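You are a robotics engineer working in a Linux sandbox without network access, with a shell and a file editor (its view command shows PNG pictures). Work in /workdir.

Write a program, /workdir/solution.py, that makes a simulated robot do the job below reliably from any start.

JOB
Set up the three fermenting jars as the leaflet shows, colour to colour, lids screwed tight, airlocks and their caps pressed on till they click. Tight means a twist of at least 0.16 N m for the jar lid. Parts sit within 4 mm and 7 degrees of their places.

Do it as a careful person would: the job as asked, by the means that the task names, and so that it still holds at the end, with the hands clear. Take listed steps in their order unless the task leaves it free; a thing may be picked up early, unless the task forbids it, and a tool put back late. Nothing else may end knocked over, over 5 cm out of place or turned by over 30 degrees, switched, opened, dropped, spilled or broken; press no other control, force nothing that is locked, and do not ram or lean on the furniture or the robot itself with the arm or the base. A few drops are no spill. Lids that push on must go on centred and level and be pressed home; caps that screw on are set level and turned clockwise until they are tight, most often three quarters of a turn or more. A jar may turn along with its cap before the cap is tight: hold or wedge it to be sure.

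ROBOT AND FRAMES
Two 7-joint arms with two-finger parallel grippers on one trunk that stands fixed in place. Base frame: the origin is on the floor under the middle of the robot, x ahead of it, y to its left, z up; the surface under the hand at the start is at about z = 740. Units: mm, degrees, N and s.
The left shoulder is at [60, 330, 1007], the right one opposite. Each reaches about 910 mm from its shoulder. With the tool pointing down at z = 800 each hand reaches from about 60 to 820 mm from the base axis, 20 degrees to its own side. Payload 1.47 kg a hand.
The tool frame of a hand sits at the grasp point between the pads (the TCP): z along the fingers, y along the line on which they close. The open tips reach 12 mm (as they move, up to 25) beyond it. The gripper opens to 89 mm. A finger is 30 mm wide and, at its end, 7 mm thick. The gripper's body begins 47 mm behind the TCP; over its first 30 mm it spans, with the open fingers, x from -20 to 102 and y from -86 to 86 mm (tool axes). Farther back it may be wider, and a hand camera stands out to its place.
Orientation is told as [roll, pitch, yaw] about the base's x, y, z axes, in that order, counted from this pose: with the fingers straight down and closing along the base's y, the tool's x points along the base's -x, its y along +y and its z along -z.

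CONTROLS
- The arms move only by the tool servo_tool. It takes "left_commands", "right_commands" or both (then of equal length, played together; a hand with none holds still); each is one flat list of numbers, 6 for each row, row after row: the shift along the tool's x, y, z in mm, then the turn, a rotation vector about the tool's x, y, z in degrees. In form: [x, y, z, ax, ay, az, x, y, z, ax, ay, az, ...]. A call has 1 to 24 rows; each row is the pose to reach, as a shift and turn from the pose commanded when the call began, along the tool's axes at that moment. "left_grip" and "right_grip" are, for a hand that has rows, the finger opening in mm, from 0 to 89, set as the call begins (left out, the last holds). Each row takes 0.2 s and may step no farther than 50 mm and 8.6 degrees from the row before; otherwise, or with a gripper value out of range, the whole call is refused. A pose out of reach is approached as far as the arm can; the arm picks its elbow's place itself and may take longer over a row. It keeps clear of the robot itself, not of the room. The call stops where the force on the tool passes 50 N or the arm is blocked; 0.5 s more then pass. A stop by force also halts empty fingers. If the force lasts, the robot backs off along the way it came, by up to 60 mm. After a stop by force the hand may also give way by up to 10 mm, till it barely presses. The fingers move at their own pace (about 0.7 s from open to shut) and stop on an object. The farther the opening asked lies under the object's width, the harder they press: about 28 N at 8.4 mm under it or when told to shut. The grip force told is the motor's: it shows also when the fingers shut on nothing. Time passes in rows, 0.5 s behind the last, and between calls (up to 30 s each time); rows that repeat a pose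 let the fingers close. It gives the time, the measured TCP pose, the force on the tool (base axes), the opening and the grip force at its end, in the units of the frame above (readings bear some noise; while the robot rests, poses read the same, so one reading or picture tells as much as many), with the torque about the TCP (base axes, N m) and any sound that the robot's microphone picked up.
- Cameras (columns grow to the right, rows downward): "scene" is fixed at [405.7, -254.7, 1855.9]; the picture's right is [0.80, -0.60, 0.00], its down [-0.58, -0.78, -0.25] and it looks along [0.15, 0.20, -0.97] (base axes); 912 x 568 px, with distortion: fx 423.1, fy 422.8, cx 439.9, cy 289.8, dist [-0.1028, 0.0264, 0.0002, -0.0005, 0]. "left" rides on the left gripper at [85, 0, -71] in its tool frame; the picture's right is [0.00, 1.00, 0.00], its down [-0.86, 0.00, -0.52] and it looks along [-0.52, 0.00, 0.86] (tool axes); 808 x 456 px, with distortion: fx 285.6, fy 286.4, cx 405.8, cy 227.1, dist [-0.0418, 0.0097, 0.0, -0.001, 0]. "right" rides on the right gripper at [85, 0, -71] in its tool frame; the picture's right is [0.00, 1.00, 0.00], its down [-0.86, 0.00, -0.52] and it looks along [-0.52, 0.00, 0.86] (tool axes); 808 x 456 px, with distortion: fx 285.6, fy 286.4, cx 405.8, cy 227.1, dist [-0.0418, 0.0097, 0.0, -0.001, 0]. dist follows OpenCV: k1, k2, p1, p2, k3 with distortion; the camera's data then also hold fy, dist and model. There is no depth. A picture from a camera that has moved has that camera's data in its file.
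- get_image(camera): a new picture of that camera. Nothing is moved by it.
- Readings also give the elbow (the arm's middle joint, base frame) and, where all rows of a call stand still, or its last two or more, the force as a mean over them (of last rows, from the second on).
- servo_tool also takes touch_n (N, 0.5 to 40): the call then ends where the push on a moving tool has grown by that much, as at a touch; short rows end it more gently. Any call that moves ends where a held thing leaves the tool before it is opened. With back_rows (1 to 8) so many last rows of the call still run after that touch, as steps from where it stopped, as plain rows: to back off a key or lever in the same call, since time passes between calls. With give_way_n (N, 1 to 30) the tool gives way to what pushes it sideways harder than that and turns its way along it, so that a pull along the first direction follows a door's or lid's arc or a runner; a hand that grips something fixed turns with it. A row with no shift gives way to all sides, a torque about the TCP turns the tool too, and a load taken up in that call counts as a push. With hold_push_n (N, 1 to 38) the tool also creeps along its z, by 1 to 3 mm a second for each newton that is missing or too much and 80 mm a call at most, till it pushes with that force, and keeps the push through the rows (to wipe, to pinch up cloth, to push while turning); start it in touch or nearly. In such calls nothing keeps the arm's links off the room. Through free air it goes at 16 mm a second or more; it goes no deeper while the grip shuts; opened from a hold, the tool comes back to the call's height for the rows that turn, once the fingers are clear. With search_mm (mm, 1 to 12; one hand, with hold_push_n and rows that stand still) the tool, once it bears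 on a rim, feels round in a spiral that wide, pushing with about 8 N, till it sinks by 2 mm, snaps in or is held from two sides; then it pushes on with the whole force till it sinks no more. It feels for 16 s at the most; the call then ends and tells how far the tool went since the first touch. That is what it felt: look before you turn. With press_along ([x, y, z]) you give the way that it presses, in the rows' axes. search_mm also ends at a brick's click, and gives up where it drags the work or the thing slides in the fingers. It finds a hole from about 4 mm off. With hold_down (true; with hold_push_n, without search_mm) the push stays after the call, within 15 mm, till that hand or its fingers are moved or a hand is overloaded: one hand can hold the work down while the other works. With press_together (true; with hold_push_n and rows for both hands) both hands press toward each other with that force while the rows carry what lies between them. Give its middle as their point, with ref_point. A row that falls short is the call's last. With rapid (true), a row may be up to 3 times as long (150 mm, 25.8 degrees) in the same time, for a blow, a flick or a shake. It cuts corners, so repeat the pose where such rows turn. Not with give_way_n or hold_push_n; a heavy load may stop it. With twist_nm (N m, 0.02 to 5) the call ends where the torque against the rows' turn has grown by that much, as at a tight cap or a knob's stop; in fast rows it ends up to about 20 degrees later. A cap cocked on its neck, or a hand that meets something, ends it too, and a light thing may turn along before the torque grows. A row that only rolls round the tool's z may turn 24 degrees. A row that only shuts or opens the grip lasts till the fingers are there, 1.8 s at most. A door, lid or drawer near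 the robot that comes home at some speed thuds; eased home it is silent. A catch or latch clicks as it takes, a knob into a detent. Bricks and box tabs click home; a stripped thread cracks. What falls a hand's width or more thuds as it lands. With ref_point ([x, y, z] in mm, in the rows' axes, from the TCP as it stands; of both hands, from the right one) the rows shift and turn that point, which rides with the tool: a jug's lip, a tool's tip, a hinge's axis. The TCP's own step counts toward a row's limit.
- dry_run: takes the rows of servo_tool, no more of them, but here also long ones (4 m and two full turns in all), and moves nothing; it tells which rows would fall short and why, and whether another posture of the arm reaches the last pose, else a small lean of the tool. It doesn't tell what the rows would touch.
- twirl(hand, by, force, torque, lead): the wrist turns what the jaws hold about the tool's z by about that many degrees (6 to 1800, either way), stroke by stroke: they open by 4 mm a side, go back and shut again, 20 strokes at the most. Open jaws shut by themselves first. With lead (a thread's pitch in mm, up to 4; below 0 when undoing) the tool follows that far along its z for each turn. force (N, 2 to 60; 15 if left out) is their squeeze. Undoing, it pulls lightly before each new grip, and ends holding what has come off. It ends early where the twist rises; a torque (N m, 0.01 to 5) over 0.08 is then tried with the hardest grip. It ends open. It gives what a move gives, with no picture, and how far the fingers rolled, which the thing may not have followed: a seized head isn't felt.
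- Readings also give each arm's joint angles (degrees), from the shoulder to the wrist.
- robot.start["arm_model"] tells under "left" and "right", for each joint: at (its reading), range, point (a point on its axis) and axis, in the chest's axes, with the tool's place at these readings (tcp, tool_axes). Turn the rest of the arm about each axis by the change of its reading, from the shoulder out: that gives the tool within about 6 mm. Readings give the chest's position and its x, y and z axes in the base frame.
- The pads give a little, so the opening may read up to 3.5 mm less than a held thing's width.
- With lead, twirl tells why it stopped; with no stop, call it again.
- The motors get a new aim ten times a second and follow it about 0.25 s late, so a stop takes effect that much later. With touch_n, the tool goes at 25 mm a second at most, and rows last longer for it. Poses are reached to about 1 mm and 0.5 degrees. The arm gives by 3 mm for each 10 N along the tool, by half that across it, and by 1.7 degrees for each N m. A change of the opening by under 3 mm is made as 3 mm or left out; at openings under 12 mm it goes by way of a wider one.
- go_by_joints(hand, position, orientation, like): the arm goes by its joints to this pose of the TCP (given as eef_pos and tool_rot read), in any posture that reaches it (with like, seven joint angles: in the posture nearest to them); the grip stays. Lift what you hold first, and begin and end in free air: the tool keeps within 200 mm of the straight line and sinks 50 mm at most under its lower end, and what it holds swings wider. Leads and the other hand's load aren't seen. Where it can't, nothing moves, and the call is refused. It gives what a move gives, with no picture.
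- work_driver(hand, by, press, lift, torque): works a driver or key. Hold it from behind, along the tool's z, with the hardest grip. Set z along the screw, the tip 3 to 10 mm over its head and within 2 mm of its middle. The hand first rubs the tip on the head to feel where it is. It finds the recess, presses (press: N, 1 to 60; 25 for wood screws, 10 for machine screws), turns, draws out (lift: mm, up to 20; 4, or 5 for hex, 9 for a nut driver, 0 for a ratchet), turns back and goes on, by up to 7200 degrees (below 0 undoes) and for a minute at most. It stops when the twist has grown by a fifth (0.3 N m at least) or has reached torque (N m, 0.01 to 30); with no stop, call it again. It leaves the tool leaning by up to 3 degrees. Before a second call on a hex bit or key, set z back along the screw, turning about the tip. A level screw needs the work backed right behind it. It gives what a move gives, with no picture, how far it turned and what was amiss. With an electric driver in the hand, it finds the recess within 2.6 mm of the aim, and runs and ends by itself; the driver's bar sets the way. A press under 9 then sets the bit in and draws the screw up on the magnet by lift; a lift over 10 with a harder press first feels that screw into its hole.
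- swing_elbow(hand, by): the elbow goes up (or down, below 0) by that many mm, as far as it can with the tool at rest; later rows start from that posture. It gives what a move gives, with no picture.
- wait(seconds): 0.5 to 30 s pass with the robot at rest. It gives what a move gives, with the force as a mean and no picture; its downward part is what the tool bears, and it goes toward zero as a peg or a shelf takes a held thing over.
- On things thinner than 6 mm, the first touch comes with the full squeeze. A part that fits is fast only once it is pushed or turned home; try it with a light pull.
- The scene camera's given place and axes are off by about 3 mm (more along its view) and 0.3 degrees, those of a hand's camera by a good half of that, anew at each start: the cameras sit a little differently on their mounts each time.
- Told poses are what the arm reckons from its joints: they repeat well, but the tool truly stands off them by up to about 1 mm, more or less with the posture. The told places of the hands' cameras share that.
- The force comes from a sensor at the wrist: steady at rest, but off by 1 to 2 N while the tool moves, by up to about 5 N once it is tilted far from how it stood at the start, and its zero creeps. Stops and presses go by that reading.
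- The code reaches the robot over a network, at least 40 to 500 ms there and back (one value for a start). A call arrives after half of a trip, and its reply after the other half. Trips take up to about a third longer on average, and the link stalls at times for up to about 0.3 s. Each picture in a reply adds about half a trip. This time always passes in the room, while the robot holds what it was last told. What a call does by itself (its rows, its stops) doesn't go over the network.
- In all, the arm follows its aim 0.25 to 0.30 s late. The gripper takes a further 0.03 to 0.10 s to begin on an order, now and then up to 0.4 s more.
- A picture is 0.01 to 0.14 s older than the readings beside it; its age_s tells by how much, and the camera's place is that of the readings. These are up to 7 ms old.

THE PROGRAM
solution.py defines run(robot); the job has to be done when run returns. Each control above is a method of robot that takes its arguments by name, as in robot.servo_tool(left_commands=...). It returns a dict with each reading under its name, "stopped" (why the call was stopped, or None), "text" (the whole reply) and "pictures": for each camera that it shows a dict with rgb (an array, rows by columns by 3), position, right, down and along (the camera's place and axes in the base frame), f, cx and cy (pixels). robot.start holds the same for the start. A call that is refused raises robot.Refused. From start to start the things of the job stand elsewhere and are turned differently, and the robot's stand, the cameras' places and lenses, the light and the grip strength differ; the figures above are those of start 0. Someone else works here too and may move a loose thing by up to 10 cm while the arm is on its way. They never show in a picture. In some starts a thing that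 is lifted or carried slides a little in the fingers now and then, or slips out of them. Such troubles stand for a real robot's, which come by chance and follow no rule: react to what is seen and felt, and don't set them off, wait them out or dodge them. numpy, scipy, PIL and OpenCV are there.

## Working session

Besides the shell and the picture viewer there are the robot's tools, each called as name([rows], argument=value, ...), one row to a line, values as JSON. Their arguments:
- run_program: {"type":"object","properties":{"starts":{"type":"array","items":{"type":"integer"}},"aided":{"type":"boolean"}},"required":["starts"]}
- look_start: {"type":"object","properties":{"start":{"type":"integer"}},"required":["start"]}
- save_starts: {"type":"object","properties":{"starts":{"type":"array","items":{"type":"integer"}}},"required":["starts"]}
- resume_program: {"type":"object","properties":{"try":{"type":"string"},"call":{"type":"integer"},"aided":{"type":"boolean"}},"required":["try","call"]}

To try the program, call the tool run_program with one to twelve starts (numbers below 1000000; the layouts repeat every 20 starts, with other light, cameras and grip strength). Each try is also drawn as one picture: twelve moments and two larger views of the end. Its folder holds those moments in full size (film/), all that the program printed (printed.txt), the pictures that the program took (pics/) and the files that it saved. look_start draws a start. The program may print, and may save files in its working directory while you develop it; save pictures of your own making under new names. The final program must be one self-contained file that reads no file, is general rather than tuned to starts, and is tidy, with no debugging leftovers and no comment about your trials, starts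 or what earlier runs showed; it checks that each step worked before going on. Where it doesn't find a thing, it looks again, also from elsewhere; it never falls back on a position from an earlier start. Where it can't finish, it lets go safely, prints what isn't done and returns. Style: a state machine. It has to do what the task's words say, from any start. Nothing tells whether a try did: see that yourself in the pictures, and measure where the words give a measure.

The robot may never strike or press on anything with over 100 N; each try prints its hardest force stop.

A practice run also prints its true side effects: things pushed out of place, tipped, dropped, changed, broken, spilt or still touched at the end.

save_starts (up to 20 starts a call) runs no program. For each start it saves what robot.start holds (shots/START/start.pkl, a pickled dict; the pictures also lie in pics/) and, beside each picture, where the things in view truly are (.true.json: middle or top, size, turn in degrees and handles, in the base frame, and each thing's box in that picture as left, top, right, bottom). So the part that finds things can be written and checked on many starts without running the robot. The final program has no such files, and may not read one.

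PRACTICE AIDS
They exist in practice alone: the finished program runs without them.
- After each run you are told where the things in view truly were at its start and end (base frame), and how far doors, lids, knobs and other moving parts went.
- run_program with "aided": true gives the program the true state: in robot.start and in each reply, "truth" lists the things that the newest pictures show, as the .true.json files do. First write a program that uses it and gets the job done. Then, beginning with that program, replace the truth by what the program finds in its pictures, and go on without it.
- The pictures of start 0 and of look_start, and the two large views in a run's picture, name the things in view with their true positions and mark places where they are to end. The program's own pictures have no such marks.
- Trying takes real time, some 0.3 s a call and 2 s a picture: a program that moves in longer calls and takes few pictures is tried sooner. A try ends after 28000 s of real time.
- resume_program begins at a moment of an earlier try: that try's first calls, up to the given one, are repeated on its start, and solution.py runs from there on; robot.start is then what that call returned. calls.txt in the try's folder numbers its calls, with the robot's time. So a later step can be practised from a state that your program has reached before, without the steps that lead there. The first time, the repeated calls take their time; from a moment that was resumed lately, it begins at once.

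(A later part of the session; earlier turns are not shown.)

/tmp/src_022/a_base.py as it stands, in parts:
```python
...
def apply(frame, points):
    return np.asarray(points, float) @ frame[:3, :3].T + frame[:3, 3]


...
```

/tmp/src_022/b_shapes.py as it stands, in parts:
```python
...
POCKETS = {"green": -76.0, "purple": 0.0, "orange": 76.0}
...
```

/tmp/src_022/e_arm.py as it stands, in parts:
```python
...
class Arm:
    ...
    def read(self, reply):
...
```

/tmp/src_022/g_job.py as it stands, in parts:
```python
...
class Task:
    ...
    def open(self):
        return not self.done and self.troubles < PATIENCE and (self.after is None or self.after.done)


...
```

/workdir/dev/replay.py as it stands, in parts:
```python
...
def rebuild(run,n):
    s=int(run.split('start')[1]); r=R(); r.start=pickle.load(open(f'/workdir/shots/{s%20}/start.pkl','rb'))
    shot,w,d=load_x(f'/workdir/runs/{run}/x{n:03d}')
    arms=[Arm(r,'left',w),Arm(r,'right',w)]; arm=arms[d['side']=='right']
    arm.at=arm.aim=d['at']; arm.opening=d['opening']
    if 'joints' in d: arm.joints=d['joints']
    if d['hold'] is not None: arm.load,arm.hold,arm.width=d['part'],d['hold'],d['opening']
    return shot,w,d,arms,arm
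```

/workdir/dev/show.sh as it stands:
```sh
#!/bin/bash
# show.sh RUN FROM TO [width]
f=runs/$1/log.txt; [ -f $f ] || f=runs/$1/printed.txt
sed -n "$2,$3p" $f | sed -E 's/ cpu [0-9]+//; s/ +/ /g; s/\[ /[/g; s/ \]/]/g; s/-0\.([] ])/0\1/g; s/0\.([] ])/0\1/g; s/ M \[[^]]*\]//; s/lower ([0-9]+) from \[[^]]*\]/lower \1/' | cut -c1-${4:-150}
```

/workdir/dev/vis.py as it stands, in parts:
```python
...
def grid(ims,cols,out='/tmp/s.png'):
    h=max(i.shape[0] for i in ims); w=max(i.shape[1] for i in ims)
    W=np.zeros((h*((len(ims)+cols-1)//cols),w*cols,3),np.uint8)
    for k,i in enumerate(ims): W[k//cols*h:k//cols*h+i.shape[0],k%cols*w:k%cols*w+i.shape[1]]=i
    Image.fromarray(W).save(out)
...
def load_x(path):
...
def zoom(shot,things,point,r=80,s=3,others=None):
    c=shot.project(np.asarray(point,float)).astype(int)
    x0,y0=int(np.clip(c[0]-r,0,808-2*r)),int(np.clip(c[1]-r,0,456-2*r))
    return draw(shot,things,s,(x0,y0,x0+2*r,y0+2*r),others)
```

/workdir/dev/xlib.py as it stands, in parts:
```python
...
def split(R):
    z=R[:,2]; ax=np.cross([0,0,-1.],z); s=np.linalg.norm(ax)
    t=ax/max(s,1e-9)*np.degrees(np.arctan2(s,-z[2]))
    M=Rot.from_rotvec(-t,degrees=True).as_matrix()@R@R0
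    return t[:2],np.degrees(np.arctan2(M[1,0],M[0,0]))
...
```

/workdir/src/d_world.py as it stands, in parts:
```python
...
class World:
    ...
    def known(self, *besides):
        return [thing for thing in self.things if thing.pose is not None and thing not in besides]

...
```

run_program(starts=[6,11,13,15,16,17])

```text
start 6: the program ran to its end; ended at 4185 s after 1544 calls; force stops 0; side effects: none; picture: runs/022_start6/film.png
truly, at the start (base frame, mm): jar stand middle [475.0, -140.0, 755.0], turned 161.0 degrees; cabbage jar middle [721.0, 193.0, 778.0], turned -113.0 degrees; pickling weight middle [797.0, 33.0, 752.0], turned -17.0 degrees; airlock bell middle [666.0, -472.0, 755.0], turned -42.0 degrees; beetroot jar middle [733.0, 361.0, 778.0], turned 91.0 degrees; pickling weight middle [910.0, 251.0, 752.0], turned -175.0 degrees; airlock bell middle [650.0, -414.0, 755.0], turned 60.0 degrees; carrot jar middle [470.0, 10.0, 778.0], turned 72.0 degrees; pickling weight middle [407.0, 83.0, 752.0], turned -176.0 degrees; airlock bell middle [466.0, -302.0, 755.0], turned 160.0 degrees; wooden tamper middle [699.0, 33.0, 799.0], turned 129.0 degrees; date slate middle [718.0, -209.0, 770.0], turned -112.0 degrees; jar lid middle [628.0, 311.0, 751.0], turned 15.0 degrees; airlock cup middle [440.0, -423.0, 757.0], turned 63.0 degrees; airlock cap middle [621.0, -317.0, 746.0], turned 163.0 degrees; jar lid middle [638.0, 113.0, 751.0], turned 13.0 degrees
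truly, at the end (base frame, mm): jar stand middle [475.0, -140.0, 755.0], turned 160.0 degrees; cabbage jar middle [546.0, -171.0, 790.0], turned -110.0 degrees; pickling weight middle [472.0, -142.0, 812.0], turned -77.0 degrees; beetroot jar middle [473.0, -145.0, 790.0], turned 70.0 degrees; pickling weight middle [401.0, -118.0, 812.0], turned 58.0 degrees; carrot jar middle [402.0, -119.0, 790.0], turned -20.0 degrees; pickling weight middle [549.0, -171.0, 812.0], turned 150.0 degrees; wooden tamper middle [345.0, -99.0, 811.0], turned 85.0 degrees; date slate middle [604.0, -192.0, 782.0], turned -20.0 degrees; jar lid middle [546.0, -171.0, 827.0], turned -65.0 degrees; airlock cup middle [546.0, -171.0, 865.0], turned -49.0 degrees; airlock cap middle [546.0, -171.0, 898.0], turned -176.0 degrees; jar lid middle [473.0, -145.0, 828.0], turned -109.0 degrees; airlock cup middle [473.0, -145.0, 866.0], turned 124.0 degrees; airlock cap middle [473.0, -145.0, 899.0], turned 167.0 degrees; jar lid middle [402.0, -119.0, 827.0], turned 167.0 degrees
221 dropped carrot jar
367 Trouble: the carrot jar does not sit in its place
484 Trouble: the carrot jar, or something beside it, has been moved
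495 Trouble: something is in the way of taking the carrot jar
643 Trouble: the carrot jar does not sit in its place
760 Trouble: the carrot jar is gone
904 Trouble: the carrot jar does not sit in its place
1027 Trouble: something is in the way of taking the carrot jar
1167 Trouble: the carrot jar does not sit in its place
1287 Trouble: something is in the way of taking the carrot jar
1432 Trouble: the carrot jar does not sit in its place
1546 Trouble: the carrot jar, or something beside it, has been moved
1557 Trouble: something is in the way of taking the carrot jar
1700 Trouble: the carrot jar does not sit in its place
1812 Trouble: the carrot jar is gone
1957 Trouble: the carrot jar does not sit in its place
2250 Trouble: the green lid does not go in
2684 dropped bell
2742 Trouble: the right arm did not get there (None)
2750 Trouble: the right arm did not get there (None)
2763 Trouble: the right arm did not get there (None)
2770 Trouble: the right arm did not get there (None)
2777 Trouble: the right arm did not get there (None)
2785 Trouble: the right arm did not get there (None)
2792 Trouble: the right arm did not get there (None)
2799 Trouble: the right arm did not get there (None)
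2806 Trouble: the right arm did not get there (None)
2830 Trouble: the bell does not go in
2873 Trouble: the bell does not go in
3163 dropped slate
3285 Trouble: the slate is gone
3397 Trouble: the slate does not sit in its place
3568 dropped tamper
3666 Trouble: the tamper is gone
3766 Trouble: the tamper is gone
3871 Trouble: the tamper is gone
4073 Trouble: the tamper is gone

start 11: the program ran to its end; ended at 7482 s after 2746 calls; force stops 1, the hardest at 50 N; side effects: wj slate on the floor; picture: runs/022_start11/film.png
truly, at the start (base frame, mm): jar stand middle [499.0, -185.0, 755.0], turned 2.0 degrees; cabbage jar middle [411.0, 54.0, 778.0], turned -11.0 degrees; pickling weight middle [710.0, -47.0, 752.0], turned 26.0 degrees; airlock bell middle [454.0, -416.0, 755.0], turned 54.0 degrees; beetroot jar middle [781.0, 364.0, 778.0], turned 169.0 degrees; pickling weight middle [401.0, 222.0, 752.0], turned 172.0 degrees; airlock bell middle [852.0, -177.0, 755.0], turned -114.0 degrees; carrot jar middle [824.0, 123.0, 778.0], turned -132.0 degrees; pickling weight middle [517.0, 255.0, 752.0], turned -115.0 degrees; airlock bell middle [553.0, -292.0, 755.0], turned 156.0 degrees; wooden tamper middle [635.0, -84.0, 799.0], turned 12.0 degrees; date slate middle [765.0, -165.0, 770.0], turned -54.0 degrees; jar lid middle [677.0, 24.0, 751.0], turned 78.0 degrees; airlock cup middle [579.0, -416.0, 757.0], turned 134.0 degrees; airlock cap middle [756.0, -241.0, 746.0], turned -32.0 degrees; jar lid middle [472.0, -42.0, 751.0], turned -49.0 degrees
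truly, at the end (base frame, mm): jar stand middle [501.0, -185.0, 755.0], turned 2.0 degrees; cabbage jar middle [424.0, -181.0, 790.0], turned -88.0 degrees; pickling weight middle [578.0, -183.0, 812.0], turned 23.0 degrees; airlock bell middle [454.0, -416.0, 755.0], turned 54.0 degrees; beetroot jar middle [501.0, -180.0, 790.0], turned -178.0 degrees; pickling weight middle [503.0, -178.0, 812.0], turned -165.0 degrees; airlock bell middle [852.0, -177.0, 755.0], turned -114.0 degrees; carrot jar middle [577.0, -177.0, 790.0], turned -88.0 degrees; pickling weight middle [543.0, 100.0, 752.0], turned 95.0 degrees; wooden tamper middle [637.0, -175.0, 811.0], turned -8.0 degrees; jar lid middle [677.0, 24.0, 751.0], turned 78.0 degrees; airlock cup middle [579.0, -416.0, 757.0], turned 134.0 degrees; airlock cap middle [756.0, -241.0, 746.0], turned -32.0 degrees; jar lid middle [501.0, -180.0, 827.0], turned -152.0 degrees; airlock cup middle [501.0, -180.0, 865.0], turned -45.0 degrees; airlock cap middle [501.0, -180.0, 898.0], turned 84.0 degrees
rouble: something is in the way of taking the cabbage jar
6307 Trouble: the cabbage jar does not sit in its place
6581 Trouble: the weight, or something beside it, has been moved
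6595 Trouble: the weight, or something beside it, has been moved
6607 Trouble: the weight, or something beside it, has been moved
6620 Trouble: the weight, or something beside it, has been moved
6630 Trouble: the weight, or something beside it, has been moved
6649 Trouble: the fingers missed the weight
6669 Trouble: the weight, or something beside it, has been moved
6684 Trouble: the weight, or something beside it, has been moved
6700 Trouble: the weight, or something beside it, has been moved
6717 Trouble: the weight, or something beside it, has been moved
6733 Trouble: the weight, or something beside it, has been moved
6748 Trouble: the weight, or something beside it, has been moved
6764 Trouble: the weight, or something beside it, has been moved
6777 Trouble: the weight, or something beside it, has been moved
6792 Trouble: the weight, or something beside it, has been moved
6807 Trouble: the weight, or something beside it, has been moved
6817 Trouble: the weight, or something beside it, has been moved
6835 Trouble: the fingers missed the weight
6853 Trouble: the weight, or something beside it, has been moved
6868 Trouble: the weight, or something beside it, has been moved
6879 Trouble: the weight, or something beside it, has been moved
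6888 Trouble: the weight, or something beside it, has been moved
6900 Trouble: the weight, or something beside it, has been moved
6916 Trouble: the weight, or something beside it, has been moved
7002 Trouble: the slate does not sit in its place
7033 Trouble: the slate is gone
7140 Trouble: the slate does not sit in its place
7172 Trouble: the slate is gone
7280 Trouble: the slate does not sit in its place
7312 Trouble: the slate is gone
7419 Trouble: the slate does not sit in its place
7449 Trouble: the slate is gone
7482 Not done: the weight for the cabbage jar.
7482 Not done: the weight for the carrot jar.
7482 Not done: the green lid for the cabbage jar.
7482 Not done: the orange lid for the carrot jar.
7482 Not done: the green airlock for the green lid.
7482 Not done: the orange airlock for the orange lid.
7482 Not done: the bell for the green airlock.
7482 Not done: the bell for the orange airlock.
7482 Not done: the green cap for the green airlock.
7482 Not done: the orange cap for the orange airlock.
7482 Not done: the slate for the stand.

start 13: the program ran to its end; ended at 2581 s after 929 calls; force stops 0; side effects: none; picture: runs/022_start13/film.png
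truly, at the start (base frame, mm): jar stand middle [517.0, -60.0, 755.0], turned -2.0 degrees; cabbage jar middle [567.0, 61.0, 778.0], turned -13.0 degrees; pickling weight middle [666.0, 52.0, 752.0], turned -172.0 degrees; airlock bell middle [604.0, -363.0, 755.0], turned 116.0 degrees; beetroot jar middle [702.0, 401.0, 778.0], turned 176.0 degrees; pickling weight middle [926.0, 237.0, 752.0], turned 82.0 degrees; airlock bell middle [796.0, -273.0, 755.0], turned 8.0 degrees; carrot jar middle [585.0, 265.0, 778.0], turned -72.0 degrees; pickling weight middle [427.0, 62.0, 752.0], turned 6.0 degrees; airlock bell middle [573.0, -155.0, 755.0], turned 148.0 degrees; wooden tamper middle [708.0, -233.0, 799.0], turned 33.0 degrees; date slate middle [510.0, -173.0, 770.0], turned 95.0 degrees; jar lid middle [342.0, 187.0, 751.0], turned -89.0 degrees; airlock cup middle [839.0, -449.0, 757.0], turned -39.0 degrees; airlock cap middle [492.0, -295.0, 746.0], turned 3.0 degrees; jar lid middle [459.0, 175.0, 751.0], turned -101.0 degrees
truly, at the end (base frame, mm): jar stand middle [517.0, -61.0, 755.0], turned -2.0 degrees; cabbage jar middle [514.0, 140.0, 778.0], turned 91.0 degrees; pickling weight middle [593.0, -58.0, 812.0], turned 179.0 degrees; beetroot jar middle [518.0, -56.0, 790.0], turned 178.0 degrees; pickling weight middle [516.0, -57.0, 812.0], turned 1.0 degrees; airlock bell middle [796.0, -273.0, 755.0], turned 8.0 degrees; carrot jar middle [594.0, -59.0, 790.0], turned -93.0 degrees; pickling weight middle [428.0, 63.0, 752.0], turned 5.0 degrees; wooden tamper middle [654.0, -62.0, 811.0], turned 24.0 degrees; date slate middle [386.0, -50.0, 787.0], turned -2.0 degrees; jar lid middle [342.0, 187.0, 751.0], turned -89.0 degrees;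 airlock cup middle [839.0, -449.0, 757.0], turned -39.0 degrees; airlock cap middle [492.0, -295.0, 746.0], turned 3.0 degrees; jar lid middle [518.0, -56.0, 828.0], turned 164.0 degrees; airlock cup middle [518.0, -56.0, 865.0], turned -93.0 degrees; airlock cap middle [518.0, -56.0, 898.0], turned 105.0 degrees
156 Trouble: the beetroot jar sat askew in the fingers
167 Trouble: the beetroot jar sat askew in the fingers
210 dropped cabbage jar
354 Trouble: the cabbage jar does not sit in its place
363 Trouble: the cabbage jar is gone
502 Trouble: the cabbage jar does not sit in its place
512 Trouble: the cabbage jar is gone
651 Trouble: the cabbage jar does not sit in its place
661 Trouble: the cabbage jar is gone
800 Trouble: the cabbage jar does not sit in its place
809 Trouble: the cabbage jar is gone
942 Trouble: the cabbage jar does not sit in its place
952 Trouble: the cabbage jar is gone
1088 Trouble: the cabbage jar does not sit in its place
1096 Trouble: the cabbage jar is gone
1233 Trouble: the cabbage jar does not sit in its place
1242 Trouble: the cabbage jar is gone
1380 Trouble: the cabbage jar does not sit in its place
1389 Trouble: the cabbage jar is gone
1469 Trouble: something is in the way of taking the weight
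1886 dropped slate
2031 dropped tamper
2133 Trouble: the tamper does not sit in its place
2238 Trouble: the tamper has slid in the fingers
2486 Trouble: the cabbage jar is gone
2516 Trouble: the cabbage jar, or something beside it, has been moved
2525 Trouble: the cabbage jar, or something beside it, has been moved
2534 Trouble: the cabbage jar, or something beside it, has been moved
2546 Trouble: the cabbage jar, or something beside it, has been moved
2554 Trouble: the cabbage jar is gone
2581 Not done: the cabbage jar for the stand.
2581 Not done: the weight for the cabbage jar.
2581 Not done: the green lid for the cabbage jar.
2581 Not done: the green airlock for the green lid.
2581 Not done: the bell for the green airlock.
2581 Not done: the green cap for the green airlock.

start 15: the program ran to its end; ended at 2683 s after 1083 calls; force stops 0; side effects: none; picture: runs/022_start15/film.png
truly, at the start (base frame, mm): jar stand middle [590.0, -88.0, 755.0], turned -90.0 degrees; cabbage jar middle [676.0, 335.0, 778.0], turned 167.0 degrees; pickling weight middle [729.0, 170.0, 752.0], turned 24.0 degrees; airlock bell middle [464.0, -122.0, 755.0], turned -81.0 degrees; beetroot jar middle [547.0, 206.0, 778.0], turned 172.0 degrees; pickling weight middle [594.0, 133.0, 752.0], turned -115.0 degrees; airlock bell middle [863.0, -345.0, 755.0], turned 156.0 degrees; carrot jar middle [430.0, 329.0, 778.0], turned -11.0 degrees; pickling weight middle [635.0, 236.0, 752.0], turned 136.0 degrees; airlock bell middle [617.0, -372.0, 755.0], turned 53.0 degrees; wooden tamper middle [719.0, -182.0, 799.0], turned -133.0 degrees; date slate middle [697.0, 95.0, 770.0], turned -94.0 degrees; jar lid middle [809.0, 401.0, 751.0], turned -97.0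 degrees; airlock cup middle [634.0, -580.0, 757.0], turned 16.0 degrees; airlock cap middle [442.0, -326.0, 746.0], turned 27.0 degrees; jar lid middle [426.0, 32.0, 751.0], turned 55.0 degrees
truly, at the end (base frame, mm): jar stand middle [590.0, -88.0, 755.0], turned -90.0 degrees; cabbage jar middle [595.0, -13.0, 790.0], turned 90.0 degrees; pickling weight middle [581.0, 200.0, 752.0], turned -95.0 degrees; airlock bell middle [464.0, -122.0, 755.0], turned -81.0 degrees; beetroot jar middle [596.0, -84.0, 797.0], turned 90.0 degrees; pickling weight middle [596.0, -165.0, 812.0], turned -176.0 degrees; airlock bell middle [863.0, -345.0, 755.0], turned 156.0 degrees; carrot jar middle [596.0, -164.0, 790.0], turned 90.0 degrees; pickling weight middle [594.0, -19.0, 812.0], turned -121.0 degrees; wooden tamper middle [595.0, -225.0, 811.0], turned 109.0 degrees; date slate middle [595.0, 50.0, 782.0], turned -90.0 degrees; jar lid middle [809.0, 401.0, 751.0], turned -97.0 degrees; airlock cup middle [634.0, -580.0, 757.0], turned 16.0 degrees; airlock cap middle [442.0, -326.0, 746.0], turned 27.0 degrees; jar lid middle [426.0, 32.0, 751.0], turned 55.0 degrees; airlock cup middle [704.0, -264.0, 761.0], turned -152.0 degrees
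een moved
896 Trouble: the weight, or something beside it, has been moved
911 Trouble: the weight, or something beside it, has been moved
928 Trouble: the weight, or something beside it, has been moved
943 Trouble: the weight, or something beside it, has been moved
955 Trouble: the weight, or something beside it, has been moved
967 Trouble: the weight, or something beside it, has been moved
977 Trouble: the weight, or something beside it, has been moved
988 Trouble: the weight, or something beside it, has been moved
999 Trouble: the weight, or something beside it, has been moved
1013 Trouble: the weight, or something beside it, has been moved
1254 dropped slate
1390 Trouble: the slate does not sit in its place
1573 dropped tamper
1671 Trouble: the tamper is gone
1773 Trouble: the tamper is gone
1872 Trouble: the tamper is gone
2086 Trouble: the tamper is gone
2182 Trouble: the tamper is gone
2291 Trouble: the tamper does not sit in its place
2428 Trouble: the weight, or something beside it, has been moved
2445 Trouble: the weight, or something beside it, has been moved
2462 Trouble: the weight, or something beside it, has been moved
2479 Trouble: the weight, or something beside it, has been moved
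2495 Trouble: the weight, or something beside it, has been moved
2512 Trouble: the weight, or something beside it, has been moved
2530 Trouble: the weight, or something beside it, has been moved
2546 Trouble: the weight, or something beside it, has been moved
2563 Trouble: the weight, or something beside it, has been moved
2578 Trouble: the weight, or something beside it, has been moved
2595 Trouble: the weight, or something beside it, has been moved
2611 Trouble: the weight, or something beside it, has been moved
2628 Trouble: the weight, or something beside it, has been moved
2643 Trouble: the weight, or something beside it, has been moved
2660 Trouble: the weight, or something beside it, has been moved
2676 Trouble: the weight, or something beside it, has been moved
2683 Not done: the weight for the cabbage jar.
2683 Not done: the weight for the beetroot jar.
2683 Not done: the green lid for the cabbage jar.
2683 Not done: the purple lid for the beetroot jar.
2683 Not done: the green airlock for the green lid.
2683 Not done: the purple airlock for the purple lid.
2683 Not done: the bell for the green airlock.
2683 Not done: the bell for the purple airlock.
2683 Not done: the green cap for the green airlock.
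2683 Not done: the purple cap for the purple airlock.

start 16: the program ran to its end; ended at 4102 s after 1488 calls; force stops 0; side effects: none; picture: runs/022_start16/film.png
truly, at the start (base frame, mm): jar stand middle [578.0, -25.0, 755.0], turned -92.0 degrees; cabbage jar middle [781.0, 193.0, 778.0], turned 57.0 degrees; pickling weight middle [710.0, 340.0, 752.0], turned -134.0 degrees; airlock bell middle [585.0, -341.0, 755.0], turned 144.0 degrees; beetroot jar middle [597.0, 320.0, 778.0], turned -160.0 degrees; pickling weight middle [513.0, 432.0, 752.0], turned -50.0 degrees; airlock bell middle [812.0, -67.0, 755.0], turned -92.0 degrees; carrot jar middle [688.0, 256.0, 778.0], turned -159.0 degrees; pickling weight middle [448.0, 75.0, 752.0], turned 156.0 degrees; airlock bell middle [478.0, -304.0, 755.0], turned 173.0 degrees; wooden tamper middle [595.0, 207.0, 799.0], turned 138.0 degrees; date slate middle [440.0, 255.0, 770.0], turned -14.0 degrees; jar lid middle [885.0, 378.0, 751.0], turned 122.0 degrees; airlock cup middle [706.0, -84.0, 757.0], turned -152.0 degrees; airlock cap middle [401.0, -350.0, 746.0], turned 173.0 degrees; jar lid middle [723.0, 94.0, 751.0], turned 96.0 degrees
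truly, at the end (base frame, mm): jar stand middle [578.0, -24.0, 755.0], turned -93.0 degrees; cabbage jar middle [588.0, 52.0, 790.0], turned -2.0 degrees; pickling weight middle [589.0, 52.0, 812.0], turned -149.0 degrees; beetroot jar middle [576.0, -28.0, 796.0], turned 38.0 degrees; pickling weight middle [660.0, 319.0, 752.0], turned 45.0 degrees; airlock bell middle [812.0, -67.0, 755.0], turned -92.0 degrees; carrot jar middle [581.0, -101.0, 790.0], turned 88.0 degrees; pickling weight middle [581.0, -101.0, 812.0], turned 118.0 degrees; wooden tamper middle [578.0, -161.0, 811.0], turned -168.0 degrees; date slate middle [589.0, 112.0, 782.0], turned 88.0 degrees; jar lid middle [588.0, 52.0, 828.0], turned 109.0 degrees; airlock cup middle [588.0, 52.0, 865.0], turned 68.0 degrees; airlock cap middle [588.0, 52.0, 898.0], turned 113.0 degrees; jar lid middle [723.0, 94.0, 751.0], turned 96.0 degrees; airlock cup middle [586.0, -501.0, 757.0], turned 6.0 degrees; airlock cap middle [697.0, -163.0, 746.0], turned -112.0 degrees

897 Trouble: the carrot jar has slid in the fingers
1038 Trouble: the beetroot jar does not sit in its place
1298 Trouble: the carrot jar, or something beside it, has been moved
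1377 Trouble: the right arm did not get there (stopped in row 6 (right hand): the held thing le
1477 Trouble: the carrot jar, or something beside it, has been moved
1516 Trouble: the stand is not where it was
1541 Trouble: the stand is not where it was
1649 Trouble: the weight does not go in
1668 Trouble: the weight has slid in the fingers
1697 Trouble: the weight does not go in
1790 Trouble: the weight does not go in
1833 Trouble: the weight does not go in
1913 Trouble: the weight, or something beside it, has been moved
1926 Trouble: the weight is gone
1955 Trouble: the weight, or something beside it, has been moved
1979 Trouble: the weight, or something beside it, has been moved
1991 Trouble: the weight, or something beside it, has been moved
2005 Trouble: the weight, or something beside it, has been moved
2017 Trouble: the weight, or something beside it, has been moved
2030 Trouble: the weight, or something beside it, has been moved
2043 Trouble: the weight, or something beside it, has been moved
2056 Trouble: the weight, or something beside it, has been moved
2068 Trouble: the weight, or something beside it, has been moved
2096 dropped green lid
2209 Trouble: the green lid does not sit in its place
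2442 Trouble: the green lid does not sit in its place
3184 dropped slate
3324 Trouble: the slate does not sit in its place
3494 Trouble: the right arm did not get there (stopped in row 10 (right hand): the held thing l
3655 dropped tamper
3754 Trouble: the tamper is gone
3866 Trouble: the tamper does not sit in its place
4014 Trouble: the weight, or something beside it, has been moved
4025 Trouble: the weight, or something beside it, has been moved
4036 Trouble: the weight, or something beside it, has been moved
4048 Trouble: the weight, or something beside it, has been moved
4059 Trouble: the weight, or something beside it, has been moved
4071 Trouble: the weight, or something beside it, has been moved
4084 Trouble: the weight, or something beside it, has been moved
4095 Trouble: the weight, or something beside it, has been moved
4102 Not done: the weight for the beetroot jar.
4102 Not done: the purple lid for the beetroot jar.
4102 Not done: the purple airlock for the purple lid.
4102 Not done: the bell for the purple airlock.
4102 Not done: the purple cap for the purple airlock.

start 17: the program ran to its end; ended at 3511 s after 1330 calls; force stops 0; side effects: none; picture: runs/022_start17/film.png
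truly, at the start (base frame, mm): jar stand middle [599.0, -79.0, 755.0], turned -83.0 degrees; cabbage jar middle [530.0, 266.0, 778.0], turned 172.0 degrees; pickling weight middle [810.0, 221.0, 752.0], turned -65.0 degrees; airlock bell middle [811.0, -64.0, 755.0], turned -109.0 degrees; beetroot jar middle [613.0, 366.0, 778.0], turned -41.0 degrees; pickling weight middle [646.0, 130.0, 752.0], turned 98.0 degrees; airlock bell middle [496.0, -211.0, 755.0], turned -159.0 degrees; carrot jar middle [748.0, 82.0, 778.0], turned 87.0 degrees; pickling weight middle [571.0, 138.0, 752.0], turned 96.0 degrees; airlock bell middle [558.0, -295.0, 755.0], turned 108.0 degrees; wooden tamper middle [475.0, 27.0, 799.0], turned 136.0 degrees; date slate middle [706.0, -1.0, 770.0], turned -108.0 degrees; jar lid middle [722.0, 302.0, 751.0], turned 148.0 degrees; airlock cup middle [424.0, -126.0, 757.0], turned -19.0 degrees; airlock cap middle [855.0, -339.0, 746.0], turned -100.0 degrees; jar lid middle [456.0, 180.0, 751.0], turned -166.0 degrees
truly, at the end (base frame, mm): jar stand middle [600.0, -79.0, 755.0], turned -83.0 degrees; cabbage jar middle [597.0, -3.0, 790.0], turned 97.0 degrees; beetroot jar middle [621.0, -76.0, 794.0], turned -173.0 degrees; pickling weight middle [600.0, 199.0, 752.0], turned 43.0 degrees; airlock bell middle [613.0, -155.0, 878.0], turned -137.0 degrees; carrot jar middle [614.0, -154.0, 790.0], turned 7.0 degrees; pickling weight middle [615.0, -153.0, 812.0], turned 26.0 degrees; airlock bell middle [704.0, -132.0, 750.0], turned -39.0 degrees; wooden tamper middle [620.0, -214.0, 811.0], turned -39.0 degrees; date slate middle [589.0, 59.0, 782.0], turned 97.0 degrees; jar lid middle [597.0, -3.0, 828.0], turned 7.0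 degrees; airlock cup middle [597.0, -3.0, 865.0], turned -60.0 degrees; airlock cap middle [597.0, -3.0, 898.0], turned -49.0 degrees; jar lid middle [456.0, 180.0, 751.0], turned -166.0 degrees; airlock cup middle [660.0, -425.0, 757.0], turned 46.0 degrees; airlock cap middle [386.0, -443.0, 746.0], turned 40.0 degrees
184 dropped beetroot jar
426 Trouble: the weight does not go in
470 Trouble: the weight does not go in
559 Trouble: the weight does not go in
604 Trouble: the weight does not go in
677 Trouble: the weight, or something beside it, has been moved
695 Trouble: the weight, or something beside it, has been moved
711 Trouble: the weight is gone
738 Trouble: the weight, or something beside it, has been moved
753 Trouble: the weight, or something beside it, has been moved
763 Trouble: the weight, or something beside it, has been moved
777 Trouble: the weight, or something beside it, has been moved
799 Trouble: the weight, or something beside it, has been moved
812 Trouble: the weight, or something beside it, has been moved
827 Trouble: the weight, or something beside it, has been moved
846 Trouble: the weight, or something beside it, has been moved
855 Trouble: the weight, or something beside it, has been moved
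1141 dropped bell
2416 dropped slate
2558 Trouble: the slate does not sit in its place
2737 dropped tamper
2874 Trouble: the weight, or something beside it, has been moved
2891 Trouble: the weight, or something beside it, has been moved
2904 Trouble: the weight, or something beside it, has been moved
2916 Trouble: the weight, or something beside it, has been moved
2927 Trouble: the weight, or something beside it, has been moved
2940 Trouble: the weight, or something beside it, has been moved
2958 Trouble: the weight, or something beside it, has been moved
2976 Trouble: the weight, or something beside it, has been moved
3130 Trouble: the left arm did not get there (stopped in row 15 (left hand): the held thing lef
3510 Not done: the weight for the beetroot jar.
3510 Not done: the purple lid for the beetroot jar.
3510 Not done: the purple airlock for the purple lid.
3510 Not done: the bell for the purple airlock.
3510 Not done: the purple cap for the purple airlock.
3510 Not done: the orange cap for the orange airlock.
```

```bash
cd /workdir && n=$(grep -n "## dropped beetroot" runs/022_start17/log.txt | cut -d: -f1); dev/show.sh 022_start17 $n $((n+14)) 190; echo ...; n=$(grep -n "or something beside" runs/022_start17/log.txt | head -1 | cut -d: -f1); dev/show.sh 022_start17 $((n-22)) $((n+32)) 190
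```

```text
## dropped beetroot jar at [590.5 -82.9 848.4] tipped 0
 191 recover l [590.1 -82.5 933.3] yaw 97 lean 0 o 70.4 j [41, 45, -5, 57, 3, 78, -47]
 x23 measure weight True 0.49 moved [1.3 -0.6 0] [0 0 0]
 x23 measure orange cap True 0.60 moved [0.9 -1.3 0] [0 0 0]
 seek beetroot jar -
 209 search r [590 -82.7 960.2] yaw -35 lean 0 o 88.7 j [-22, 41, 68, 86, -39, 79, -97]
 elbow [-22. 41. 68. 86. -39. 79. -97.] -> [-4. 27. 36. 88. -17. 71. -109.]
 straighten [-22. 41. 68. 86. -39. 79. -97.] -> r [480.2 -279.7 1069.9] yaw -180 lean 0 o 88.7 j [3, -11, 4, 112, 1, 79, 6]
 elbow [52. -26. -39. 130 -17. 71. 21.] -> [23. -20 -15. 131. -5. 69. 11.]
 x33 measure bell True 0.60 moved [1. -1.3 0] [0 0 0]
 seek beetroot jar -
 293 search r [432.4 -291.5 1000.6] yaw -180 lean 0 o 88.7 j [20, -20, -13, 131, -5, 69, 10]
 293 search r [432.4 -291.5 1000.6] yaw -180 lean 0 o 88.7 j [20, -20, -13, 131, -5, 69, 10]
 x34 sits beetroot jar True 0.18
 306 verify r [604.5 -77.5 897.9] yaw 180 lean 0 o 88.7 j [28, 29, -4, 90, 2, 62, 24]
...
 lower 4 to [0.3 0.3 0] touch False part-goal [-4.6 278.4 -49.5] F [-0.1 0.1 -0.4] o 13.7
 lower 4 to [0.2 0.1 4.7] touch True part-goal [-4.9 278.1 -60.8] F [-0.2 0.3 0.2] o 13.7
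 621 set_down l [600 199.8 846.2] yaw 165 lean 1 o 22.9 j [4, 25, 10, 105, -6, 51, 2]
 seek weight [603. 204.] 0.46 TIPPED 127
 637 search l [599.6 200.9 959.6] yaw -74 lean 0 o 88.4 j [14, 17, -1, 97, 0, 66, 120]
== 637 weight at [811.4 221.6 752.6] -> cabbage jar: left w 13.8 cost 0.5 leans [15, 15] psi [9, -56]
 x79 measure weight True 0.61 moved [-0.9 0.3 0] [0 0 0]
 645 approach l [812.1 221.2 848.4] yaw 180 lean 15 o 27.2 j [2, 59, 13, 52, -16, 56, 15]
 lower 5 to [0.5 -0.1 0.5] touch False F [0 0.4 -0.9] o 27.2
 652 grasp l [811.6 221.7 784.4] yaw 179 lean 15 o 14.0 j [2, 63, 12, 55, -17, 48, 16]
 657 carry l [594.7 -1.8 883.3] yaw 97 lean 15 o 14.0 j [-5, 36, 42, 94, -15, 49, -45]
 x80 in hand weight [-0.5 0 -0.3 0 -0.6 0] score 0.36
 x80 measure cabbage jar True 0.51 moved [0.6 -0.8 0.1] [0 0 0.4]
 lower 4 to [-0.7 -0.4 -0.3] touch False part-goal [-0.7 -0.3 14.2] F [-0.7 0.9 0.4] o 14.0
 662 seat l [595.2 -4.6 857.2] yaw 97 lean 16 o 14.0 j [-4, 38, 40, 96, -16, 45, -45]
 x81 sits weight True 0.49
 668 verify l [595.4 -3.3 896.3] yaw 97 lean 0 o 22.3 j [8, 40, 35, 79, -24, 68, -38]
== 668 weight at [603.3 203.9 752.2] -> beetroot jar: left w 36 cost 3.9 leans [27, 50] psi [53, -76] VIA [444.8 -311.6 752.8]
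 x82 measure weight False 0.09 moved [0 0 0] [0 0 0]
 seek weight [602. 208.] 0.28 TIPPED 127
 x82 measure slate True 0.39 moved [0.2 1.2 0] [0 0 1.5]
 snap weight [2.1 3.6 0]
Trouble: the weight, or something beside it, has been moved
 681 recover l [610 210.2 899.1] yaw -130 lean 27 o 49.7 j [-8, 35, 16, 82, 14, 80, 52]
== 681 weight at [604.3 211.1 752.2] -> beetroot jar: right w 36 cost 4.0 leans [22, 57] psi [141, 23] VIA [430.3 -320 752.8]
 x83 measure weight False 0.03 moved [0 0 0] [0 0 0]
 seek weight [596. 195.] 0.34 TIPPED 127
 x83 measure slate True 0.56 moved [0.5 -3.4 0] [0 0 -2.]
 snap weight [-2.1 2.8 0]
Trouble: the weight, or something beside it, has been moved
 699 recover r [598.7 208.9 901.8] yaw 10 lean 22 o 49.7 j [43, 54, 11, 54, -27, 58, -131]
== 699 weight at [594.1 198. 752.2] -> beetroot jar: left w 36 cost 3.2 leans [32, 45] psi [-12, -74] VIA [444.8 -311.6 752.8]
 x84 measure weight False 0.01 moved [0 0 0] [0 0 0]
 seek weight -
Trouble: the weight is gone
 715 recover l [603.7 192.4 899.7] yaw 151 lean 32 o 49.7 j [10, 58, 20, 42, -21, 114, -7]
 x87 measure slate True 0.52 moved [-1. 1.9 0] [0 0 1.8]
 seek weight [602. 203.] 0.47 TIPPED 127
 731 search l [593.6 197.7 959.9] yaw -74 lean 0 o 88.4 j [0, 16, 16, 98, -5, 66, 123]
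== 731 weight at [602.1 203.5 752.2] -> beetroot jar: left w 36 cost 3.6 leans [27, 50] psi [55, -75] VIA [444.8 -311.6 752.8]
 x88 measure weight False 0.09 moved [0 0 0] [0 0 0]
 seek weight [609. 205.] 0.25 TIPPED 127
 x88 measure slate True 0.41 moved [0.3 1.7 0] [0 0 0.2]
 snap weight [2.7 2.6 0]
Trouble: the weight, or something beside it, has been moved
 742 recover l [610.8 214.3 898.8] yaw -128 lean 27 o 49.7 j [-17, 36, 28, 83, 7, 78, 58]
== 742 weight at [611.3 207.4 752.2] -> beetroot jar: right w 36 cost 4.3 leans [23, 57] psi [-111, 23] VIA [430.3 -320 752.8]
 x89 measure weight False 0.03 moved [0 0 0] [0 0 0]
 seek weight [600 194.] 0.38 TIPPED 127
 x89 measure purple lid True 0.56 moved [-1.8 -1.8 0] [0 0 -0.3]
 snap weight [-2.9 3.4 0]
Trouble: the weight, or something beside it, has been moved
 757 recover r [611.6 199.6 901.4] yaw 106 lean 23 o 49.7 j [38, 58, 3, 45, 17, 63, 107]
== 757 weight at [597.5 196.9 752.2] -> beetroot jar: right w 36 cost 4.3 leans [49, 30] psi [-100, -99] VIA [435.2 -328.4 752.8]
 x90 measure weight True 0.32 moved [-1.3 1.3 0] [0 0 0.3]
```

```bash
cd /workdir && cat dev/vis.py | head -70; cat /tmp/v.py /tmp/z.py
```

```text
import sys,glob,pickle,json,time
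sys.path.insert(0,'/workdir/dev')
for f in sorted(glob.glob('/workdir/src/[a-d]_*.py')): exec(compile(open(f).read(),f,'exec'))
from PIL import Image
np.set_printoptions(suppress=True,linewidth=170,precision=2)
def truth(s):
    seen={}
    for c in ('scene','left','right'):
        for t in json.load(open(f'/workdir/shots/{s%20}/pics/000_{c}.true.json'))['things']: seen[(t['name'],tuple(t['centre']))]=t
    return list(seen.values())
def draw(shot,things,s=1,box=None,others=None):
    im=shot.picture['rgb'].copy()
    im[~shot.clear]=im[~shot.clear]//2+np.uint8([60,0,0])
    x0,y0,x1,y1=box or (0,0,808,456)
    im=cv2.resize(im[y0:y1,x0:x1],None,fx=s,fy=s,interpolation=cv2.INTER_CUBIC)
    for t in things:
        L=outline(shot,t.shape,t.pose,[o for o in (others or things) if o is not t])
        for p in L.pixels: cv2.circle(im,tuple((((p-(x0,y0)+0.5)*s-0.5)*16).round().astype(int)),12,(0,255,255),-1,cv2.LINE_AA,4)
    return im
def crop(shot,t,others,s=4,r=None):
    c=shot.project(t.middle); r=r or int(t.shape.size*286/norm(t.middle-shot.place)*1.3+4)
    x0,y0=int(max(0,c[0]-r)),int(max(0,c[1]-r))
    return draw(shot,[t],s,(x0,y0,min(808,x0+2*r),min(456,y0+2*r)),others)
def grid(ims,cols,out='/tmp/s.png'):
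    h=max(i.shape[0] for i in ims); w=max(i.shape[1] for i in ims)
    W=np.zeros((h*((len(ims)+cols-1)//cols),w*cols,3),np.uint8)
    for k,i in enumerate(ims): W[k//cols*h:k//cols*h+i.shape[0],k%cols*w:k%cols*w+i.shape[1]]=i
    Image.fromarray(W).save(out)
def load_survey(s):
    d=pickle.load(open(sorted(glob.glob(f'/workdir/runs/01[01]_start{s}/shots.pkl'))[-1],'rb'))
    cams={'left':Camera(),'right':Camera()}
    return [Shot(q['pic'],cams[q['side']],q['opening']) for q in d['shots'] if q['tag']!='start'],cams
def report(w,s):
    T=truth(s); out=[]
    for t in w.things:
        if t.pose is None: out.append(f'!!{t.name} MISSING'); continue
        c=t.middle; near=min(T,key=lambda q:norm(c[:2]-q['centre'][:2])); d=norm(c[:2]-near['centre'][:2])
        out.append(f"{t.name}:{getattr(t,'score',0):.2f}"+(f"/{d:.1f}" if d<25 else f"@{c[0]:.0f},{c[1]:.0f}"))
    for q in T:
        if min(norm(t.middle[:2]-q['centre'][:2]) for t in w.known())>4: out.append(f"!!unmatched {q['name']} {q['centre']}")
    print(s,' '.join(out))
def load_x(path):
    if not path.endswith('.pkl'): path=glob.glob(path+'*.pkl')[0]
    d=pickle.load(open(path,'rb'))
    p=dict(d['pic']); p['rgb']=cv2.imdecode(p['rgb'],1)
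    cam=Camera(); cam.error=d['error']; cam.table_colours=list(d['colours'])
    shot=Shot(p,cam,d['opening'])
    w=World(); w.table=d['table']
    for t,f in zip(w.things,d['poses']): t.pose=f
    w.on_stand=[w.things[i] for i in d['on_stand']]
    d['part']=None if d['part'] is None else w.things[d['part']]
    d['support']=None if d['support'] is None else w.things[d['support']]
    return shot,w,d
def zoom(shot,things,point,r=80,s=3,others=None):
    c=shot.project(np.asarray(point,float)).astype(int)
    x0,y0=int(np.clip(c[0]-r,0,808-2*r)),int(np.clip(c[1]-r,0,456-2*r))
    return draw(shot,things,s,(x0,y0,x0+2*r,y0+2*r),others)
exec(open('/workdir/dev/vis.py').read())
run=sys.argv[1]; ims=[]
for n in sys.argv[2:]:
    shot,w,d=load_x(f'/workdir/runs/{run}/x{int(n):03d}')
    im=draw(shot,w.known(),1); cv2.putText(im,f"{n} {d['state']}",(5,20),0,0.7,(255,255,255),2)
    ims.append(im)
grid(ims,2)
exec(open('/workdir/dev/vis.py').read())
run=sys.argv[1]; name=sys.argv[2]; ims=[]
for a in sys.argv[3:]:
    n,_,m=a.partition(':')
    shot,w,d=load_x(f'/workdir/runs/{run}/x{int(n):03d}')
    if m: w=load_x(f'/workdir/runs/{run}/x{int(m):03d}')[1]
    t=[t for t in w.things if t.name==name][0]
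    r=int(np.clip(t.shape.size*286/norm(t.middle-shot.place)*1.35,30,110))
    im=zoom(shot,[t],t.middle,r=r,s=200/r,others=w.known()); cv2.putText(im,f"{n} {d['state']}",(5,20),0,0.7,(255,255,255),2)
    ims.append(im)
grid(ims,4)
```

```bash
cd /workdir && export OMP_NUM_THREADS=1 && for s in 6 11 13 15 16; do echo "=== $s"; n=$(grep -n "## dropped .* jar" runs/022_start$s/log.txt | cut -d: -f1); dev/show.sh 022_start$s $n $((n+60)) 165 | grep -v "elbow\|straighten\|measure .* True\|recover\| search " | head -17; done; echo; grep -h " sits " runs/02[01]_*/log.txt | sed -E 's/.*sits (.*) (True|False) ([0-9.]+).*/\1 \2 \3/; s/^(green|purple|orange) //' | awk '{k=$0; sub(/ [0-9.]+$/,"",k); a[k]=a[k]" "$NF} END{for(k in a) print k":"a[k]}' | while IFS=: read k v; do echo "$k: $(echo $v | tr ' ' '\n' | sort -n | tr '\n' ' ' | cut -c1-110)"; done | sort
```

```text
=== 6
## dropped carrot jar at [422.1 -107.8 849.1] tipped 0
 seek carrot jar -
 seek carrot jar -
 x37 sits carrot jar False 0.00
 x40 sits carrot jar False 0.01
 367 verify r [402.3 -120.4 898.1] yaw -29 lean 0 o 88.4 j [36, -8, -4, 138, 0, 50, -120]
 x41 measure carrot jar False 0.03 moved [0 0 0] [0 0 0]
Trouble: the carrot jar does not sit in its place
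 seek carrot jar -
== 451 carrot jar at [424.1 -110.9 789.] -> stand: right w 55.4 cost 4.9 leans [33, 60] psi [109, -52] VIA [502. 0 767.8]
 snap carrot jar [-5.1 -1.4 0]
Trouble: the carrot jar, or something beside it, has been moved
== 488 carrot jar at [418.7 -111.9 789.] -> stand: right w 55.4 cost 4.9 leans [33, 60] psi [101, -52] VIA [502. 0 767.8]
 snap carrot jar [4.9 -1.5 0]
 490 approach r [420.9 -111.8 866.6] yaw -29 lean 33 o 69.6 j [40, -1, 4, 140, -46, 48, -73]
 lower 5 to [-1. -0.3 6.8] touch True F [0 -1. 1.2] o 69.6
Trouble: something is in the way of taking the carrot jar
=== 11
## dropped cabbage jar at [415.4 -187.9 851.2] tipped 0
 seek cabbage jar -
 seek cabbage jar -
 x37 sits cabbage jar False 0.09
 x40 sits cabbage jar False 0.12
 349 verify r [422.1 -181.1 898.1] yaw -38 lean 0 o 88.3 j [39, -10, -17, 140, -4, 50, -117]
 x41 measure cabbage jar False 0.13 moved [0 0 0] [0 0 0]
Trouble: the cabbage jar does not sit in its place
 seek cabbage jar -
 434 make_way r [608.4 -175.8 969.4] yaw -44 lean 0 o 88.3 j [10, 19, 7, 92, -2, 69, -118]
 lower 3 to [-0.5 -0.7 4.6] touch True F [-0.5 -0.8 0.3] o 0.8
 482 drag r [419.5 -171.3 920.8] yaw 165 lean 0 o 9.9 j [15, -11, 8, 137, 2, 54, 37]
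 seek cabbage jar -
 seek cabbage jar -
 x64 sits cabbage jar False 0.10
 x67 sits cabbage jar False 0.09
 620 verify r [422.3 -182.6 897.9] yaw -38 lean 0 o 88.3 j [40, -10, -17, 140, -4, 50, -117]
=== 13
## dropped cabbage jar at [428.1 -46.3 850.5] tipped 0
 seek cabbage jar -
 seek cabbage jar -
 x40 sits cabbage jar False 0.12
 x43 sits cabbage jar False 0.10
 354 verify r [442.1 -51.1 897.4] yaw -24 lean 0 o 88.9 j [-5, 7, 42, 122, -6, 52, -115]
Trouble: the cabbage jar does not sit in its place
== 358 cabbage jar at [442.1 -51.6 789.1] -> stand: right w 55.4 cost 0.1 leans [1, 0] psi [-39, -38]
 x45 measure cabbage jar False 0.12 moved [0 0 0] [0 0 0]
 seek cabbage jar -
Trouble: the cabbage jar is gone
 seek cabbage jar -
 seek cabbage jar -
 x59 sits cabbage jar False 0.13
 x62 sits cabbage jar False 0.11
 502 verify r [442. -51.6 897.8] yaw -24 lean 0 o 88.9 j [-8, 7, 46, 123, -7, 52, -115]
Trouble: the cabbage jar does not sit in its place
=== 15
## dropped beetroot jar at [591. -99.8 849.7] tipped 0
 seek beetroot jar -
 seek beetroot jar -
 x34 sits beetroot jar False 0.10
 x37 sits beetroot jar True 0.17
 334 verify r [594. -89.2 898.2] yaw -36 lean 0 o 88.8 j [9, 27, 18, 94, -9, 61, -114]
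== 334 cabbage jar at [675.7 334.3 778.] -> stand: left w 55.4 cost 0.1 leans [0, 0] psi [-13, -57]
 343 approach l [675.6 334.3 861.7] yaw 167 lean 0 o 69.6 j [24, 38, -32, 87, 22, 61, -26]
 lower 5 to [0.2 -0.3 0.2] touch False F [-0.1 0 -0.1] o 69.6
 350 grasp l [676. 334.2 798.3] yaw 167 lean 0 o 55.9 j [22, 43, -29, 89, 24, 54, -28]
 356 carry l [594.5 -12. 839.] yaw 90 lean 0 o 55.9 j [42, 40, -13, 82, 10, 59, -63]
 x39 in hand cabbage jar [-0.3 0.2 0 0 -0.3 0] score 0.42
 lower 6 to [0.1 -0.2 10.7] touch True part-goal [0.1 -0.4 0.7] F [-0.3 0.2 -1.9] o 55.9
 362 seat l [594.2 -12.8 810.5] yaw 90 lean 1 o 55.9 j [42, 42, -12, 84, 11, 55, -63]
 x40 sits cabbage jar True 0.39
 367 verify l [593.7 -12. 897.9] yaw 90 lean 1 o 64.4 j [41, 36, -12, 79, 8, 66, -62]
== 367 weight at [593.8 131.5 752.6] -> carrot jar: right w 13.8 cost 0.6 leans [0, 0] psi [34, -2]
=== 16
## dropped beetroot jar at [597.9 -11.6 848.7] tipped 0
 seek beetroot jar -
 seek beetroot jar -
 x35 sits beetroot jar False 0.10
 x38 sits beetroot jar False 0.11
 326 verify r [583.8 -25.2 896.8] yaw -30 lean 0 o 88.8 j [5, 34, 33, 88, -20, 64, -108]
 x39 measure beetroot jar False 0.12 moved [0 0 0] [0 0 0]
Trouble: the beetroot jar does not sit in its place
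 seek beetroot jar -
 410 make_way r [578.8 -135.1 969.9] yaw -39 lean 0 o 88.8 j [2, 17, 21, 96, -6, 68, -116]
 lower 3 to [0.3 -0.3 3.1] touch True F [-0.6 0.4 -0.1] o 0.0
 457 drag r [565.8 -27.8 926.6] yaw -165 lean 0 o 11.1 j [26, 25, 5, 91, -2, 64, 17]
 seek beetroot jar -
 seek beetroot jar -
 x62 sits beetroot jar False 0.12
 x65 sits beetroot jar False 0.04
 582 verify r [583.6 -24.7 898.4] yaw -30 lean 0 o 88.8 j [3, 34, 35, 88, -21, 65, -107]

beetroot jar True: 0.35 0.35 0.35 0.36 0.37 0.39 0.40 0.40 0.42 0.43 0.45 0.49 
bell True: 0.25 0.26 0.26 0.29 0.29 0.30 0.31 0.31 0.31 0.31 0.32 0.32 0.33 0.33 0.34 0.34 0.34 0.34 0.34 0.34 0.34 0.34 
cabbage jar True: 0.42 0.42 0.42 0.42 0.43 0.43 0.45 0.45 0.45 0.47 0.52 0.52 
carrot jar True: 0.25 0.35 0.36 0.36 0.36 0.38 0.38 0.39 0.39 0.42 0.43 0.43 
slate True: 0.21 0.33 0.37 0.37 0.38 0.38 0.38 0.40 0.41 0.41 0.41 0.41 0.44 0.44 0.44 0.45 0.45 0.47 0.47 0.47 0.48 0.48 
tamper True: 0.27 0.32 0.33 0.33 0.36 0.37 0.37 0.37 0.38 0.41 0.41 0.42 0.42 0.42 0.44 0.44 0.47 0.47 0.49 0.50 0.50 0.54 
weight True: 0.24 0.28 0.29 0.30 0.33 0.34 0.34 0.34 0.35 0.35 0.36 0.36 0.37 0.38 0.38 0.39 0.39 0.39 0.41 0.42 0.42 0.42 
```

```bash
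cd /workdir && export OMP_NUM_THREADS=1 && cat > /tmp/j1.py <<'E'
exec(open('/workdir/dev/vis.py').read())
ims=[]
for run,name,ns in (('022_start6','carrot jar',(38,39,40)),('022_start11','cabbage jar',(38,39,40)),('022_start13','cabbage jar',(41,42,43)),('022_start15','beetroot jar',(35,36,37)),('022_start16','beetroot jar',(36,37,38)),('022_start17','beetroot jar',(24,23,34))):
    for n in ns[:2] if 0 else ns[::2]:
        shot,w,d=load_x(f'/workdir/runs/{run}/x{n:03d}')
        t=[t for t in w.things if t.name==name][0]
        c=apply(w.stand.pose,(POCKETS[{'carrot':'orange','cabbage':'green','beetroot':'purple'}[name.split()[0]]],0,45))
        im=zoom(shot,[w.stand],c,r=90,s=2,others=w.known()); cv2.putText(im,f"{run[9:]} {n}",(5,20),0,0.7,(255,255,255),2); ims.append(im)
grid(ims,4)
E
python /tmp/j1.py
```

```text
(no output)
```

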